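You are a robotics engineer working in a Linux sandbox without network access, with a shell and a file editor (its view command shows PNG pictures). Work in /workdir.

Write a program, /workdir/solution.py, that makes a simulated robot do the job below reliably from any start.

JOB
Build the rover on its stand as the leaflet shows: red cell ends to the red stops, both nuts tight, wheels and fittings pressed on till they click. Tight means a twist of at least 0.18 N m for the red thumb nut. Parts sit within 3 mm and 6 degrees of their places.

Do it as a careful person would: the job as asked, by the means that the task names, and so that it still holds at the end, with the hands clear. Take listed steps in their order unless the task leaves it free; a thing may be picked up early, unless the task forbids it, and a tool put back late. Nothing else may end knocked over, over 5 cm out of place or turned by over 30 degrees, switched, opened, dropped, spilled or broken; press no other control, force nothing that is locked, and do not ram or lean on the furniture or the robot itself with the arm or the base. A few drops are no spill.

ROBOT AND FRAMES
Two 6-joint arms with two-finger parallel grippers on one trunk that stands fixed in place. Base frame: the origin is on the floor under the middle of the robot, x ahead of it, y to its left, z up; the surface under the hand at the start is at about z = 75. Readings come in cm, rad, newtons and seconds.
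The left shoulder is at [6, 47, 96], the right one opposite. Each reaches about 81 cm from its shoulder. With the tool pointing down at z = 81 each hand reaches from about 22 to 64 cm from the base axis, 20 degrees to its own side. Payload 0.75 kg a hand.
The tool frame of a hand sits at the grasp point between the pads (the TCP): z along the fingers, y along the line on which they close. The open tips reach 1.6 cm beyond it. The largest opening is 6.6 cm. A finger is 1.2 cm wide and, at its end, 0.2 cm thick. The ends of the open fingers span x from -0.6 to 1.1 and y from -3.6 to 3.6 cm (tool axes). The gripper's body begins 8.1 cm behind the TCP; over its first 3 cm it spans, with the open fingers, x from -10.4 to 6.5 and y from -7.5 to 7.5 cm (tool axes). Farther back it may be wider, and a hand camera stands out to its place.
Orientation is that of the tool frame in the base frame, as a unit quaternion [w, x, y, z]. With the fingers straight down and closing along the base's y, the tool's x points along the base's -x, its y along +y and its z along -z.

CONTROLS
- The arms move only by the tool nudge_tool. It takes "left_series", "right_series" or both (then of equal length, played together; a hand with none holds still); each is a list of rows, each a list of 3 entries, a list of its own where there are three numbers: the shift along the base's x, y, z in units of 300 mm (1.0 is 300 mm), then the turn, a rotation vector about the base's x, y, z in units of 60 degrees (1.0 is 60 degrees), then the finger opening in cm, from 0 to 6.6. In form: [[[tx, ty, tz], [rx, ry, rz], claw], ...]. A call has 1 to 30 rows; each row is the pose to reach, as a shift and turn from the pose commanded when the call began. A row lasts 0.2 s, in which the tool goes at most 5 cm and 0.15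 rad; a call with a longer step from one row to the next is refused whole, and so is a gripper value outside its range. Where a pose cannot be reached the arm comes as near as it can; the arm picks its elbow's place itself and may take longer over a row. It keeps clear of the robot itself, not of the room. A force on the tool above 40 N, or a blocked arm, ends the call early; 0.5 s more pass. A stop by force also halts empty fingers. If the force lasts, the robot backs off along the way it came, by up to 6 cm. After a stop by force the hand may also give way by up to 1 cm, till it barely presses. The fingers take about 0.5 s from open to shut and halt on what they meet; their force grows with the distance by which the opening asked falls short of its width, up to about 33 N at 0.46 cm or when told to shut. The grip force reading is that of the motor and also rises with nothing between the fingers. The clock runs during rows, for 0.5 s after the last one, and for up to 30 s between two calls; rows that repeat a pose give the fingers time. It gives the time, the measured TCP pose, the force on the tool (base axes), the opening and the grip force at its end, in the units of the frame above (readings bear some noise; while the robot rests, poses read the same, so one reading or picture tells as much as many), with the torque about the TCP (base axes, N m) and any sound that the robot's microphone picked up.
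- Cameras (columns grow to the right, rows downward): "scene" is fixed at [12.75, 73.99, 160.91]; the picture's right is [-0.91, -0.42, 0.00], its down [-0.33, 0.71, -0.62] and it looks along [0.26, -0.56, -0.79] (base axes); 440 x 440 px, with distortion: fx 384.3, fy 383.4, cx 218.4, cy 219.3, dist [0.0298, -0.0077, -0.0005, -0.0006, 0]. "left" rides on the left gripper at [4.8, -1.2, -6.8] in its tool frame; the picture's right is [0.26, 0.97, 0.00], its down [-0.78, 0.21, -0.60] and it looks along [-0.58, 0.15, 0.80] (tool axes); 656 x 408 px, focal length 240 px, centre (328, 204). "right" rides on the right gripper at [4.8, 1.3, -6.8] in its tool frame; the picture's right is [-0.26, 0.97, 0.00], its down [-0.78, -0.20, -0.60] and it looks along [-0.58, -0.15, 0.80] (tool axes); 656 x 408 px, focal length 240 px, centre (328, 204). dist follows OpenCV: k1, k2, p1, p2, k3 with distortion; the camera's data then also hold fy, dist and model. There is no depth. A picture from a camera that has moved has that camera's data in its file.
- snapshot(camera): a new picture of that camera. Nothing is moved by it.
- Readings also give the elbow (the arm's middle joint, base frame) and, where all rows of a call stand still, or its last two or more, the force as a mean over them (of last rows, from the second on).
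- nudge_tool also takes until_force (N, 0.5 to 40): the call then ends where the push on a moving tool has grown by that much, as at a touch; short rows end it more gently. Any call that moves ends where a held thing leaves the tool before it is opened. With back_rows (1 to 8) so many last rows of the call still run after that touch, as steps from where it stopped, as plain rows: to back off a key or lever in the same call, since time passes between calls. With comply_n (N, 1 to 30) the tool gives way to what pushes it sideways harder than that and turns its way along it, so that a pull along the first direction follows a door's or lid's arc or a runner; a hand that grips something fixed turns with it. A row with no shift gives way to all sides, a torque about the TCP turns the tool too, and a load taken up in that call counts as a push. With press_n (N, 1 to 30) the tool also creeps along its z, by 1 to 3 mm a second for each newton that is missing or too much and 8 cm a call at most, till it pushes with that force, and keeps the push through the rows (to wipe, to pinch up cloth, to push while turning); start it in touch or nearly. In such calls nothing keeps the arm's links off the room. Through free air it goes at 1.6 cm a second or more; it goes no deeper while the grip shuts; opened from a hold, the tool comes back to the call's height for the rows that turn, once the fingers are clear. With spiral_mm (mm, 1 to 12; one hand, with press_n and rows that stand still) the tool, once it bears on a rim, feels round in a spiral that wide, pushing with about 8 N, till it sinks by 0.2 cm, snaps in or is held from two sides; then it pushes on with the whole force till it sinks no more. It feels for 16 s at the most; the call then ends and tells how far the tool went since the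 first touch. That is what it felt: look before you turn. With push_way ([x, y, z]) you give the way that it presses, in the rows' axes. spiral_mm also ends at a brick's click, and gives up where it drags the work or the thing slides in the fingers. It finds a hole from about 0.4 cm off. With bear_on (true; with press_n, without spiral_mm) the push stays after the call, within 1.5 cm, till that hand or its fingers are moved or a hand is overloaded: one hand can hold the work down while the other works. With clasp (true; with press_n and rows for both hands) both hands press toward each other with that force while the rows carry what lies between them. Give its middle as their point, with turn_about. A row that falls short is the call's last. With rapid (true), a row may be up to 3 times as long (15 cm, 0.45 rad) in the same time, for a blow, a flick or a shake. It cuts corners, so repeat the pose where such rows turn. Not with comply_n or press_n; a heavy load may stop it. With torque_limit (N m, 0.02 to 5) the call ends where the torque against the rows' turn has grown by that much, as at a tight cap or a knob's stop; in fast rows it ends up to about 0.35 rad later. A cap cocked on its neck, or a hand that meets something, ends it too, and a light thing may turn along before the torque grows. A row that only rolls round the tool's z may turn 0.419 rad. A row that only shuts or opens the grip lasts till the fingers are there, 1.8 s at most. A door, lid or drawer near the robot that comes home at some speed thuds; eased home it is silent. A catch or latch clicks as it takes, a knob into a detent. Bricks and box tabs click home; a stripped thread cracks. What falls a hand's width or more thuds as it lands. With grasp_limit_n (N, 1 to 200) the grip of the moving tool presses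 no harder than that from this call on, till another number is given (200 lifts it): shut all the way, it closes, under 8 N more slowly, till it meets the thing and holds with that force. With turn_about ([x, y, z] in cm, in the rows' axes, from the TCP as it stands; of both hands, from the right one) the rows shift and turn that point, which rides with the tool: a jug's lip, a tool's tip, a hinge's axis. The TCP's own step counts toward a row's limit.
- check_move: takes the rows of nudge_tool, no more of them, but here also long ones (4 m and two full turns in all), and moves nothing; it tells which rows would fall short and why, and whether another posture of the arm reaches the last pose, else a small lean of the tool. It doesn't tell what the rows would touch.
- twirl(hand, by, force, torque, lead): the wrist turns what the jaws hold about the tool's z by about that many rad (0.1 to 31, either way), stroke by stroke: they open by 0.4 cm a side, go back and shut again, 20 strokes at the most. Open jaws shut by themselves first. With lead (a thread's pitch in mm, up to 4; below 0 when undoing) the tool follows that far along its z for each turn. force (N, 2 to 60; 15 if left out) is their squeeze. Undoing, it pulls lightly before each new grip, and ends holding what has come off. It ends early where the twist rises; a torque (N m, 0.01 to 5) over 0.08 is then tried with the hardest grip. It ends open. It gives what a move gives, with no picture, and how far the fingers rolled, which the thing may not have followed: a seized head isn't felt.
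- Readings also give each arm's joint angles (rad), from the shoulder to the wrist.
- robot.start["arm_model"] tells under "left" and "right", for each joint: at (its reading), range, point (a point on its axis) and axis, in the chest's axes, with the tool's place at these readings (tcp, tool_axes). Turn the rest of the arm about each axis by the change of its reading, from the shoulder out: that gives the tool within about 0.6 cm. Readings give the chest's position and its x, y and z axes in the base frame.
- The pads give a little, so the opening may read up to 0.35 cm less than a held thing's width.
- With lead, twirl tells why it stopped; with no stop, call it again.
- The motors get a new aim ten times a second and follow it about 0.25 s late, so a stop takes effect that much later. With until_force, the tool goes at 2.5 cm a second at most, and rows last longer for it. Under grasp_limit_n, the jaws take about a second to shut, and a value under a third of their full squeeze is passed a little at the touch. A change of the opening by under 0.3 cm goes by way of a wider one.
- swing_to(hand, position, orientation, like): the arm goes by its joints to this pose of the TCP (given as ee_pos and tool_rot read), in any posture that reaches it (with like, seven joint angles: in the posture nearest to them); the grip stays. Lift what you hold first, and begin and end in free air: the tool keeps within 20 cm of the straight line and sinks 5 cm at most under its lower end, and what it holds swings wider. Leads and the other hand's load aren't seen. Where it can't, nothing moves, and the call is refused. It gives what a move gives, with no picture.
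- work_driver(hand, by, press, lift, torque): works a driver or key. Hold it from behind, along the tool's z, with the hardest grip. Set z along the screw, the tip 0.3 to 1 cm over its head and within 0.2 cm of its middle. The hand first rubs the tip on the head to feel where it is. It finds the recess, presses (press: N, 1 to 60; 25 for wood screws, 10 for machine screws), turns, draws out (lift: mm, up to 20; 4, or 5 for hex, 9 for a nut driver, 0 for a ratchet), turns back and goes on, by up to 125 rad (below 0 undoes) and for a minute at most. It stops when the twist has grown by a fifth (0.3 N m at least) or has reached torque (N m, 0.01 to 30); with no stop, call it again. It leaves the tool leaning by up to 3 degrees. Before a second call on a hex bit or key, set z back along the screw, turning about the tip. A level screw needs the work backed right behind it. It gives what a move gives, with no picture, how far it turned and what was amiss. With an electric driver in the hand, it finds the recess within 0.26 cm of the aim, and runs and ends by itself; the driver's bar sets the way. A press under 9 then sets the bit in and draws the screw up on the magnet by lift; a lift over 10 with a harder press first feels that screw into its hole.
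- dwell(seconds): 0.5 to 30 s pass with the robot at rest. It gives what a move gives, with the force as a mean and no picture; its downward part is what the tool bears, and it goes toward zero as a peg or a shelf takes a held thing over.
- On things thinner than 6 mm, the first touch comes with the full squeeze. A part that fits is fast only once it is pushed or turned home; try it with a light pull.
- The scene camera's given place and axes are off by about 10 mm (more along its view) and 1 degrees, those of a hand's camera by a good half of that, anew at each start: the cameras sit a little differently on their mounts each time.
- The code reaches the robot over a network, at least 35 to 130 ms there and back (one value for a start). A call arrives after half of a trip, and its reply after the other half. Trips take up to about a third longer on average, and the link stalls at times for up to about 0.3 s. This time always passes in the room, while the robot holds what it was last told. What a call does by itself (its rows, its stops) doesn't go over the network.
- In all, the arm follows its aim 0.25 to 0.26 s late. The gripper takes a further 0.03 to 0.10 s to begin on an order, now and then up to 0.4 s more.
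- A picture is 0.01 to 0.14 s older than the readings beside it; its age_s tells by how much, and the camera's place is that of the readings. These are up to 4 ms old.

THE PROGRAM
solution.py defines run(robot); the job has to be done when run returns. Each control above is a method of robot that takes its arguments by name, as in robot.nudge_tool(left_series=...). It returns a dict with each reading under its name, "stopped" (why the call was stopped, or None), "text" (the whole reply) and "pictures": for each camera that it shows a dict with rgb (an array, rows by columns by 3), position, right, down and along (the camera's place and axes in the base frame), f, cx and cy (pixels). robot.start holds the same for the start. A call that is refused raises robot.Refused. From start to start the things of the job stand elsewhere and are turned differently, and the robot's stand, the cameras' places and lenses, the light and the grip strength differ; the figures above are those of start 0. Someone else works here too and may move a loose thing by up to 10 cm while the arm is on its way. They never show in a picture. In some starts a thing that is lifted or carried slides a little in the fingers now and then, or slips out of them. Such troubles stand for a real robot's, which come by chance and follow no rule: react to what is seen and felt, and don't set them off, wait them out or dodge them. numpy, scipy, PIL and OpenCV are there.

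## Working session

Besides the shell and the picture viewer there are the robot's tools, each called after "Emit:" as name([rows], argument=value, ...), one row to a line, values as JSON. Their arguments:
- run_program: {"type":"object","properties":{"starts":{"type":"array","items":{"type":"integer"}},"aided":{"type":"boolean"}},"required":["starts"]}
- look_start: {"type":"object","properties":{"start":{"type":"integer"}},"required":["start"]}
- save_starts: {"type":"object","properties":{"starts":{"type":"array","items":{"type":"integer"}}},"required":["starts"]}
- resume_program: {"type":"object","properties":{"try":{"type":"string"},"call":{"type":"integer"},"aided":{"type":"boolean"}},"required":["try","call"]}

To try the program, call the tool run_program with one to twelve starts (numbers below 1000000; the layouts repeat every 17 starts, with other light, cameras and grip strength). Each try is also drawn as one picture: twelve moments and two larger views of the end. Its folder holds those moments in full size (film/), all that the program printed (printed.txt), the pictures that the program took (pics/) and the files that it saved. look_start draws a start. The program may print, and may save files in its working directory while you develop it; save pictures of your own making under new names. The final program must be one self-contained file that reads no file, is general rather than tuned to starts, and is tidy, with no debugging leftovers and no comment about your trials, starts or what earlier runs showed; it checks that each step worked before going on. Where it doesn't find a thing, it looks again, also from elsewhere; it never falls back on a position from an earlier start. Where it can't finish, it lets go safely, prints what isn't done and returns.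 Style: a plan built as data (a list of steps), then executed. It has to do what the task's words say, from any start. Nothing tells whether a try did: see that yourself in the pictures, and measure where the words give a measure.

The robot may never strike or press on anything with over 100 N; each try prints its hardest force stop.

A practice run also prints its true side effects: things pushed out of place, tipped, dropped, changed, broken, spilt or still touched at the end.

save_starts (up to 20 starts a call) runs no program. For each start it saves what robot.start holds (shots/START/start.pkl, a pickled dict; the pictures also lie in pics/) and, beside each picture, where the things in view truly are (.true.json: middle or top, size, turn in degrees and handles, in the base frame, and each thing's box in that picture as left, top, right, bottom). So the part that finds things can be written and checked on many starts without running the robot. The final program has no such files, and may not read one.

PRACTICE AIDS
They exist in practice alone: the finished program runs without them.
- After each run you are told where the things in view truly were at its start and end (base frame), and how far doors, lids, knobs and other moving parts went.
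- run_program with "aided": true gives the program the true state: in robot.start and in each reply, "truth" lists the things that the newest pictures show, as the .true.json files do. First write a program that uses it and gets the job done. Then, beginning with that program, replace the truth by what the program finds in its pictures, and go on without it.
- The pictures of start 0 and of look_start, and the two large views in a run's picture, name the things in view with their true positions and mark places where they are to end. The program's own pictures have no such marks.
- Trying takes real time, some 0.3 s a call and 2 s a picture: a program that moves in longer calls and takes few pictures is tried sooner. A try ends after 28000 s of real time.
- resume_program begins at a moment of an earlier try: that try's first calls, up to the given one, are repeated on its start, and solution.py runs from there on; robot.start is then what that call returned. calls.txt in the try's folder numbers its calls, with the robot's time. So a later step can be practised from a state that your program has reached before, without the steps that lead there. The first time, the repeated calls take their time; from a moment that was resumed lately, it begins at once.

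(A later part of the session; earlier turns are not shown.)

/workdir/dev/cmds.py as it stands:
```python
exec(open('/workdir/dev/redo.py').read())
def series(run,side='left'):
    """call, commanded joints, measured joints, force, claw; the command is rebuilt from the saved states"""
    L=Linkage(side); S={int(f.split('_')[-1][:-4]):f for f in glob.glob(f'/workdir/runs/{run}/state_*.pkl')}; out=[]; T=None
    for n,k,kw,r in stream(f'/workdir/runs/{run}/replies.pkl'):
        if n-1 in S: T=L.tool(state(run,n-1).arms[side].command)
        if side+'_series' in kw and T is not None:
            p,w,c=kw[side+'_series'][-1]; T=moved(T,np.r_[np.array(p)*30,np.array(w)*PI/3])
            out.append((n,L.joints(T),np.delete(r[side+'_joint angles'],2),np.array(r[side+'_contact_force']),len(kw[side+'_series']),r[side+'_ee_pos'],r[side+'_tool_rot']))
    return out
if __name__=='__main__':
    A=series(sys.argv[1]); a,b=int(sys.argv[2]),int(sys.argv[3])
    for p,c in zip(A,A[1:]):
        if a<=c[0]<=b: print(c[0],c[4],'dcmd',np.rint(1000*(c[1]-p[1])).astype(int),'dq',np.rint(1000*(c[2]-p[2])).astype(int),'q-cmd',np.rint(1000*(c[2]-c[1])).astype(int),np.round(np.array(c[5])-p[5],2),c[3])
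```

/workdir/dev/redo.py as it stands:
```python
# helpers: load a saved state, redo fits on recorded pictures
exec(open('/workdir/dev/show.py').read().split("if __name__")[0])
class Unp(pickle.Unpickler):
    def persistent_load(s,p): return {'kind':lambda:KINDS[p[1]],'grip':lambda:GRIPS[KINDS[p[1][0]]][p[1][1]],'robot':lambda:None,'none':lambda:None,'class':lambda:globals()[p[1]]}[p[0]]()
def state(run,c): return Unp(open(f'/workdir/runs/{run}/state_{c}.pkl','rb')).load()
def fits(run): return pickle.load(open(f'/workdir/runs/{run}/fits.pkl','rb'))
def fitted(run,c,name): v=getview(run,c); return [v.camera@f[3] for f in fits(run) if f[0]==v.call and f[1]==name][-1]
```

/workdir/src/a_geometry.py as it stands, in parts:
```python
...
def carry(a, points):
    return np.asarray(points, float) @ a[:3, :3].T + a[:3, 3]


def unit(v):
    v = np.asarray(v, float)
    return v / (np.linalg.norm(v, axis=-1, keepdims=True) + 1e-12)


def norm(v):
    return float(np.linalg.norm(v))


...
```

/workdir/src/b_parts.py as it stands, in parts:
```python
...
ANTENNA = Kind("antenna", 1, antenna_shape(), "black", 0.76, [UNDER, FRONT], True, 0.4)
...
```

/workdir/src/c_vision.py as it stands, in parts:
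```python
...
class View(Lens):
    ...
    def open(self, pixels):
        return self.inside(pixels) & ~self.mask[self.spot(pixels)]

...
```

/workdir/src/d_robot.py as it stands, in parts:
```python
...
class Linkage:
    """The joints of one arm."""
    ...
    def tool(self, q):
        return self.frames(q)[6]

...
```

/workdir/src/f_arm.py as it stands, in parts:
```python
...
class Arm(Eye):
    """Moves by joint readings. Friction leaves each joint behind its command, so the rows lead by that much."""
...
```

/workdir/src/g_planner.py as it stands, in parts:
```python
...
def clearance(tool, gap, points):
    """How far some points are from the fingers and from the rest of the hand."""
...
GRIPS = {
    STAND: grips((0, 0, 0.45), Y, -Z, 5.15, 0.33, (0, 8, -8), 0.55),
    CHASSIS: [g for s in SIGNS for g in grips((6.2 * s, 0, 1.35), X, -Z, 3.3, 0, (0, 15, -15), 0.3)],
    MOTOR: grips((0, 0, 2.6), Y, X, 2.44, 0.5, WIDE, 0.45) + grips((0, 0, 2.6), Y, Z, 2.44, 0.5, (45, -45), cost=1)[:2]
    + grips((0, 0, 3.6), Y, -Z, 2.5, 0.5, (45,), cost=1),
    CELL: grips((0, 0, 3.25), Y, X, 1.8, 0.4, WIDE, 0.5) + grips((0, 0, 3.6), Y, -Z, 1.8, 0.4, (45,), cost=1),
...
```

```bash
cd /workdir; cat > /tmp/h.py <<'EOF'
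exec(open('/workdir/dev/cmds.py').read().split("if __name__")[0])
for run in ('031_start51','031_start40','031_start47','031_start38'):
    log=open(f'/workdir/runs/{run}/log.txt').read().splitlines()
    contact={int(l[1:].split()[0]) for l in log if ' bore ' in l or ' roll ' in l or ' jaws ' in l}
    for side in ('left','right'):
        A=series(run,side); L=Linkage(side); rows=[]
        for p,c in zip(A,A[1:]):
            T=L.tool(c[2]); r=norm((T[:3,3]-12*T[:3,2]-L.shoulder)[:2])
            rows.append((c[0] in contact, c[2]-p[2], c[2]-c[1], r, c[1]-p[1]))
        out=[]
        for j in range(6):
            # pairs of successive small free moves in opposite directions
            P=[((a[2][j]-b[2][j])/2*np.sign(b[1][j]),b[3]) for a,b in zip(rows,rows[1:]) if not a[0] and not b[0] and abs(a[1][j])>.002 and .002<abs(b[1][j])<.08 and a[1][j]*b[1][j]<0 and abs(a[1][j])<.15]
            if len(P)>3:
                P=np.array(P); model=Arm.PLAY[j]+Arm.PLAY_PER_CM[j]*P[:,1]; out.append('%.1f/%.1f±%.1f(%d)'%(1000*np.median(P[:,0]),1000*model.mean(),1000*(P[:,0]-model).std(),len(P)))
            else: out.append('-')
        print(run[-2:],side[0],*out)
EOF
python /tmp/h.py; python dev/cmds.py 031_start40 318 345
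```

```text
51 l 3.8/4.6±2.6(45) 12.1/12.5±6.6(45) 4.1/6.8±4.0(139) 0.0/2.0±1.9(174) -0.9/2.2±2.4(186) 2.1/4.5±1.9(101)
51 r 4.0/4.6±0.9(9) 11.7/12.1±5.0(8) 4.0/6.8±4.4(17) 0.8/2.0±3.7(16) 1.3/2.2±2.9(11) 1.1/4.5±4.8(11)
40 l 3.3/4.6±2.0(16) 5.4/12.5±5.1(16) 3.7/6.8±3.5(46) -0.1/2.0±2.5(73) -1.3/2.2±2.6(72) 2.2/4.5±2.9(37)
40 r - - - -0.0/2.0±6.0(6) 2.2/2.2±2.8(5) -
47 l 3.6/4.6±1.8(36) 8.5/11.1±5.6(24) 5.2/6.8±3.8(29) 0.2/2.0±3.8(107) -0.1/2.2±3.1(78) 2.0/4.5±3.5(50)
47 r 5.8/4.6±1.3(5) - 3.3/6.8±0.9(6) 0.8/2.0±2.2(20) -2.3/2.2±1.7(9) 2.6/4.5±2.8(10)
38 l 3.7/4.6±1.1(45) 6.5/10.8±6.2(20) 5.3/6.8±3.2(32) 0.0/2.0±2.8(103) -0.9/2.2±2.6(97) 2.8/4.5±2.8(48)
38 r 3.6/4.6±0.8(5) 12.4/12.4±5.7(5) 3.3/6.8±3.1(15) -1.2/2.0±4.2(19) 1.1/2.2±2.2(11) 3.2/4.5±3.8(10)
318 4 dcmd [ -1  23  18 -18 -16  28] dq [ -5   3   9   0 -18   0] q-cmd [ 3  5 11  7  0 -9] [-0.08  0.14 -0.37] [ 0.4 -1.1  0.6]
320 4 dcmd [  2   6  -7 -11 -18  13] dq [  0  14  -9 -17 -14  20] q-cmd [ 1 13  9  1  4 -1] [ 0.34 -0.26 -0.32] [-2.  -0.2  0.1]
322 3 dcmd [ -1 -46  -8  35  19 -44] dq [  0 -17  -5  36  21 -33] q-cmd [ 2 42 12  1  7 10] [-0.06 -0.01  0.8 ] [-0.5 -0.9 -2.3]
324 2 dcmd [ -7  -5  24  -7 -10  13] dq [ -2  -9  16  -9 -14   6] q-cmd [ 7 38  4 -1  3  4] [-0.16  0.14  0.03] [ 3.6 -2.9 -2.7]
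326 2 dcmd [ -2  22 -11   2  -4  -5] dq [-1  0  1  9  0 -7] q-cmd [ 8 16 16  6  6  2] [-0.03  0.04 -0.03] [-2.1  1.1 -0.3]
327 4 dcmd [  4  14  17 -24 -16  30] dq [  0  10   0 -19 -14  19] q-cmd [ 3 13 -2 12  9 -9] [ 0.07 -0.05 -0.46] [-0.6 -0.4  0.3]
329 4 dcmd [ -6   9   2  -7 -11   9] dq [ -2   9   6 -21 -15  19] q-cmd [ 8 13  2 -3  5  1] [ 0.06  0.09 -0.41] [ 0.3 -1.5  0.5]
331 4 dcmd [  5   9 -12 -15  -8  19] dq [ 0  9 -4  0 -4  0] q-cmd [  3  13  10  13   9 -18] [ 0.01 -0.07 -0.35] [-2.8  1.3  1.2]
333 4 dcmd [ -1 -57  -8  53  32 -72] dq [  0 -33  -3  44  23 -51] q-cmd [ 3 37 15  4 -1  3] [ 0.05 -0.08  1.47] [ 0.2 -1.2 -3.4]
335 2 dcmd [  6  24  10 -10  -2  25] dq [  0   1   0 -13   3  21] q-cmd [-3 14  4  1  4 -1] [0.04 0.11 0.03] [ 0.4 -0.3  1.3]
337 2 dcmd [ 2  3  0  4 -5  5] dq [ 0  2  0 -3  0  6] q-cmd [-5 13  5 -6 10  0] [-0.04  0.   -0.08] [-0.4  0.4  0.6]
338 2 dcmd [ 1  1  7  2 -1 -9] dq [ 2  2  7  5 -9  0] q-cmd [-3 14  5 -3  2  9] [-0.18 -0.11 -0.28] [-0.5  0.7  0.7]
339 4 dcmd [ -5  13   3 -22 -15  31] dq [  0  12   1 -22 -12  22] q-cmd [ 2 13  2 -4  4  1] [ 0.03  0.02 -0.52] [-0.3 -0.4  1.1]
341 3 dcmd [  0   9 -12 -15  -7  19] dq [ 0  5 -1  0 -1  4] q-cmd [  1   9  14  12  10 -14] [-0.01 -0.03 -0.25] [-2.6  1.2  0.4]
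343 4 dcmd [-6  9  7 -5 -8  5] dq [-2  9  0 -9 -7 10] q-cmd [ 5  9  7  8 11 -9] [ 0.03  0.04 -0.37] [-2.1  0.3  0.2]
345 4 dcmd [  5 -58 -12  50  36 -63] dq [  0 -30  -9  42  27 -49] q-cmd [ 0 38 10  0  2  5] [ 0.18 -0.08  1.54] [ 1.2 -1.3 -3.4]
```

```bash
cd /workdir; for r in 51 47 38; do grep "roll\|STATE" runs/031_start$r/log.txt | awk '/STATE/{if(n)print tot, s; n=0; s=""; tot=0; next} $4<0{n++; tot+=$4; a[n]=$6; s=""; for(i=(n>14?n-14:1);i<=n;i++) s=s" "a[i]}'; done; cat > /tmp/h.py <<'EOF'
exec(open('/workdir/dev/redo.py').read())
for k,g in enumerate(GRIPS[ANTENNA]):
    cam=carry(g.tool,np.array([4.8,-1.2,-6.8])); v=unit(cam-[0,0,4.5]); print(k,'lean %.0f'%np.degrees(np.arccos(-g.tool[2,2])),'view %.0f'%np.degrees(np.arccos(v[2])),'tip-cam %.1f'%norm(cam-[0,0,8.6]),clearance(g.tool,1.2,ANTENNA.fine)[1].round(1))
EOF
python /tmp/h.py | awk '{printf "%s; ", $0}'; cat dev/sub.py; sed -n 236,323p src/c_vision.py
```

```text
-2234  0.06 0.08 0.03 0.02 0.06 0.03 0.08 0.07 0.10 0.08 0.11 0.20 0.30 0.37 0.34
-2229  0.05 0.11 0.08 0.08 0.07 0.05 0.04 0.04 0.13 0.08 0.08 0.13 0.32 0.41 0.37
-2234  0.07 0.07 0.13 0.11 0.09 0.09 0.08 0.08 0.09 0.07 0.11 0.20 0.29 0.37 0.50
-2359  0.10 0.07 0.12 0.06 0.01 0.12 0.15 0.09 0.10 0.15 0.32 0.15 0.25 0.31 0.35
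-2243  0.08 0.09 0.09 0.08 0.05 0.06 0.10 0.05 0.07 0.07 0.23 0.26 0.29 0.34 0.35
-2237  0.10 0.10 0.09 0.08 0.05 0.07 0.06 0.10 0.11 0.24 0.32 0.35 0.07 0.24 0.37
0 lean 0 view 38 tip-cam 5.0 0.7; 1 lean 0 view 38 tip-cam 5.0 0.7; 2 lean 15 view 21 tip-cam 3.8 0.7; 3 lean 15 view 55 tip-cam 6.6 0.7; 4 lean 15 view 55 tip-cam 6.6 0.7; 5 lean 15 view 21 tip-cam 3.8 0.7; 6 lean 30 view 10 tip-cam 3.3 0.8; 7 lean 30 view 72 tip-cam 8.1 0.7; 8 lean 30 view 72 tip-cam 8.1 0.7; 9 lean 30 view 10 tip-cam 3.3 0.7; 10 lean 42 view 18 tip-cam 3.7 1.3; 11 lean 42 view 84 tip-cam 9.4 0.9; 12 lean 42 view 84 tip-cam 9.4 0.9; 13 lean 42 view 18 tip-cam 3.7 1.3; 14 lean 55 view 33 tip-cam 4.7 2.2; 15 lean 55 view 97 tip-cam 10.6 1.9; 16 lean 55 view 97 tip-cam 10.6 1.9; 17 lean 55 view 33 tip-cam 4.7 2.2; 18 lean 70 view 51 tip-cam 6.2 2.5; 19 lean 70 view 111 tip-cam 11.9 2.5; 20 lean 70 view 111 tip-cam 11.9 2.5; 21 lean 70 view 51 tip-cam 6.2 2.5; 22 lean 55 view 70 tip-cam 9.2 2.5; def sub(p,*pairs):
    p='/workdir/src/'+p+'.py' if '.' not in p else p; s=open(p).read()
    for a,b in zip(pairs[::2],pairs[1::2]):
        assert s.count(a)==1,(p,a,s.count(a)); s=s.replace(a,b)
    open(p,'w').write(s)
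        if number and np.abs(slopes @ best[2]).max() < 0.7:
            break
    return result


def exposure(view, kind, where, others=()):
    """Pixels and materials of some points that are in sight on a thing, and what share of it that is."""
    some = kind.sample
    points, materials = carry(where, kind.points[some]), kind.materials[some]
    eye = view.camera[:3, 3]
    facing = ((kind.normals[some] @ where[:3, :3].T) * unit(eye - points)).sum(1) > 0.2
    points, materials = points[facing], materials[facing]
    pixels, rays, distance = view.project(points), unit(points - eye), np.linalg.norm(points - eye, axis=1)
    outer = (cast(placed(kind.solids, where), eye, rays)[0] > distance - 0.05) & (materials != CODE["faint"])
    seen = outer & view.inside(pixels) & (rays @ view.camera[:3, 2] > 0.3)
    seen &= cast(list(others) + view.blockers, eye, rays)[0] > distance - 0.05
    return pixels[seen], materials[seen], seen.sum() / max(outer.sum(), 1)


def filling(view, kind, where, others=()):
    """How well the picture's colours suit a thing at some pose, and what share of it is in sight."""
    pixels, materials, share = exposure(view, kind, where, others)
    suits = view.suit(materials, pixels)
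    shares = [(suits[materials == m].mean(), np.sqrt((materials == m).sum())) for m in np.unique(materials)]
    fill = np.exp(sum(np.log(0.1 + 0.9 * a) * b for a, b in shares) / sum(b for _, b in shares)) if shares else 0.5
    return fill, share


@functools.cache
def template(kind, rest, bearing, slant):
    """Forty edge points, their directions, and forty coloured points of a resting thing seen from some side."""
    body, lying = placed(kind.solids, kind.rests[rest]), kind.rests[rest]
    camera = pose(carry(lying, kind.middle)) @ rot_z(bearing * PI / 12) @ rot_y((slant + 0.5) * PI / 12) @ shift(z=30) @ DOWN
    random, eye = np.random.default_rng(0), camera[:3, 3]
    outline = Outline(Lens(camera), body, spacing=1.5)
    weight = outline.weight * np.where((outline.material == OPEN).any(0), 2, 1)
    edge = random.permutation(np.searchsorted(np.cumsum(weight), (np.arange(40) + 0.5) / 40 * weight.sum()))
    some = random.permutation(len(kind.points))[:900]
    points, materials = carry(lying, kind.points[some]), kind.materials[some]
    facing = -(unit(points - eye) * (kind.normals[some] @ lying[:3, :3].T)).sum(1)
    seen = (cast(body, eye, unit(points - eye))[0] > np.linalg.norm(points - eye, axis=1) - 0.03) & (facing > 0.25)
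    weight = seen * facing / np.sqrt(np.bincount(materials, seen)[materials] + 1)
    spot = random.choice(len(points), 40, p=weight / weight.sum())
    return np.float32([outline.points[edge], outline.tangent[edge], points[spot]]), materials[spot]


def scan(view, kind, rest, wanted, taken, most):
    """Poses at which a picture suggests a thing lying in a given way; wanted places only, and not on taken pixels."""
    lying, eye = kind.rests[rest], view.camera[:3, 3]
    middle, pitch = carry(lying, kind.middle), np.clip(kind.size / 9, 0.35, 0.9)
    cells = np.stack(np.meshgrid(np.arange(*AREA[0], pitch), np.arange(*AREA[1], pitch),
                                 TABLE + kind.raised + middle[2]), -1).reshape(-1, 3)
    cells = cells[view.inside(view.project(cells)) & (np.linalg.norm(cells - eye, axis=1) < 50)
                  & ((cells - eye) @ view.camera[:3, 2] > 3)]
    nearby = cv2.dilate(view.suits[kind.key] * ~view.mask, np.ones((15, 15)))
    busy = cv2.blur(view.edges[0].max(0) * ~view.mask, (41, 41))
    spots = view.spot(view.project(cells))
    cells = cells[(nearby[spots] > 0.5) & (busy[spots] > (0.08 if kind.size < 5 else 0)) & ~taken[spots] & wanted(cells)]
    if not len(cells):
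        return []
    yaws = np.zeros(1) if kind.round and abs(lying[2, 2]) > 0.99 else np.arange(0, 2 * PI, PI / (18 if kind.size > 4.5 else 12))
    cell, yaw = (a.ravel() for a in np.meshgrid(np.arange(len(cells)), yaws))
    back = eye - cells
    slant = np.minimum(np.arccos(unit(back)[:, 2]) // (PI / 12), 5).astype(int)[cell]
    bearing = np.rint((np.arctan2(back[:, 1], back[:, 0])[cell] - yaw) / (PI / 12)).astype(int) % 24
    sides, side = np.unique(slant * 24 + bearing, return_inverse=True)
    shapes, materials = (np.array(a) for a in zip(*(template(kind, rest, k % 24, k // 24) for k in sides.tolist())))
    shapes = shapes - np.float32([middle, 0 * middle, middle])[:, None]
    for count, kept in ((10, 6000), (40, 1500)):
        own = shapes[side, :, :count]
        c, s = np.float32([np.cos(yaw), np.sin(yaw)])[..., None, None]
        own = np.stack([c * own[..., 0] - s * own[..., 1], s * own[..., 0] + c * own[..., 1], own[..., 2]], -1)
        centres = np.float32(cells[cell, None])
        pixels, colour = view.project(centres + own[:, 0]), view.project(centres + own[:, 2])
        run = view.project(centres + own[:, 0] + 0.1 * own[:, 1]) - pixels
        way = np.rint(np.arctan2(run[..., 1], run[..., 0]) / (PI / 8)).astype(int) % 8
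        score = np.where(view.open(pixels), view.edges[(int(kind.size > 5), way, *view.spot(pixels))], 0.4).mean(1)
        suits = np.where(taken[view.spot(colour)], 0.3, view.suit(materials[side, :count], colour))
        score *= np.where(view.open(colour), suits, 0.6).mean(1)
        best = np.argsort(-score)[:kept]
        cell, yaw, side, score = cell[best], yaw[best], side[best], score[best]
    found = []
    while len(found) < most and score.max() > 0.25:
        i = score.argmax()
        found.append(pose(cells[cell[i]]) @ rot_z(yaw[i]) @ pose(-middle) @ lying)
        score[(np.linalg.norm(cells[cell] - cells[cell[i]], axis=1) < 0.5 * kind.size)
              & (np.abs(wrap(2 * (yaw - yaw[i]))) < 1.2)] = 0
    return found
```

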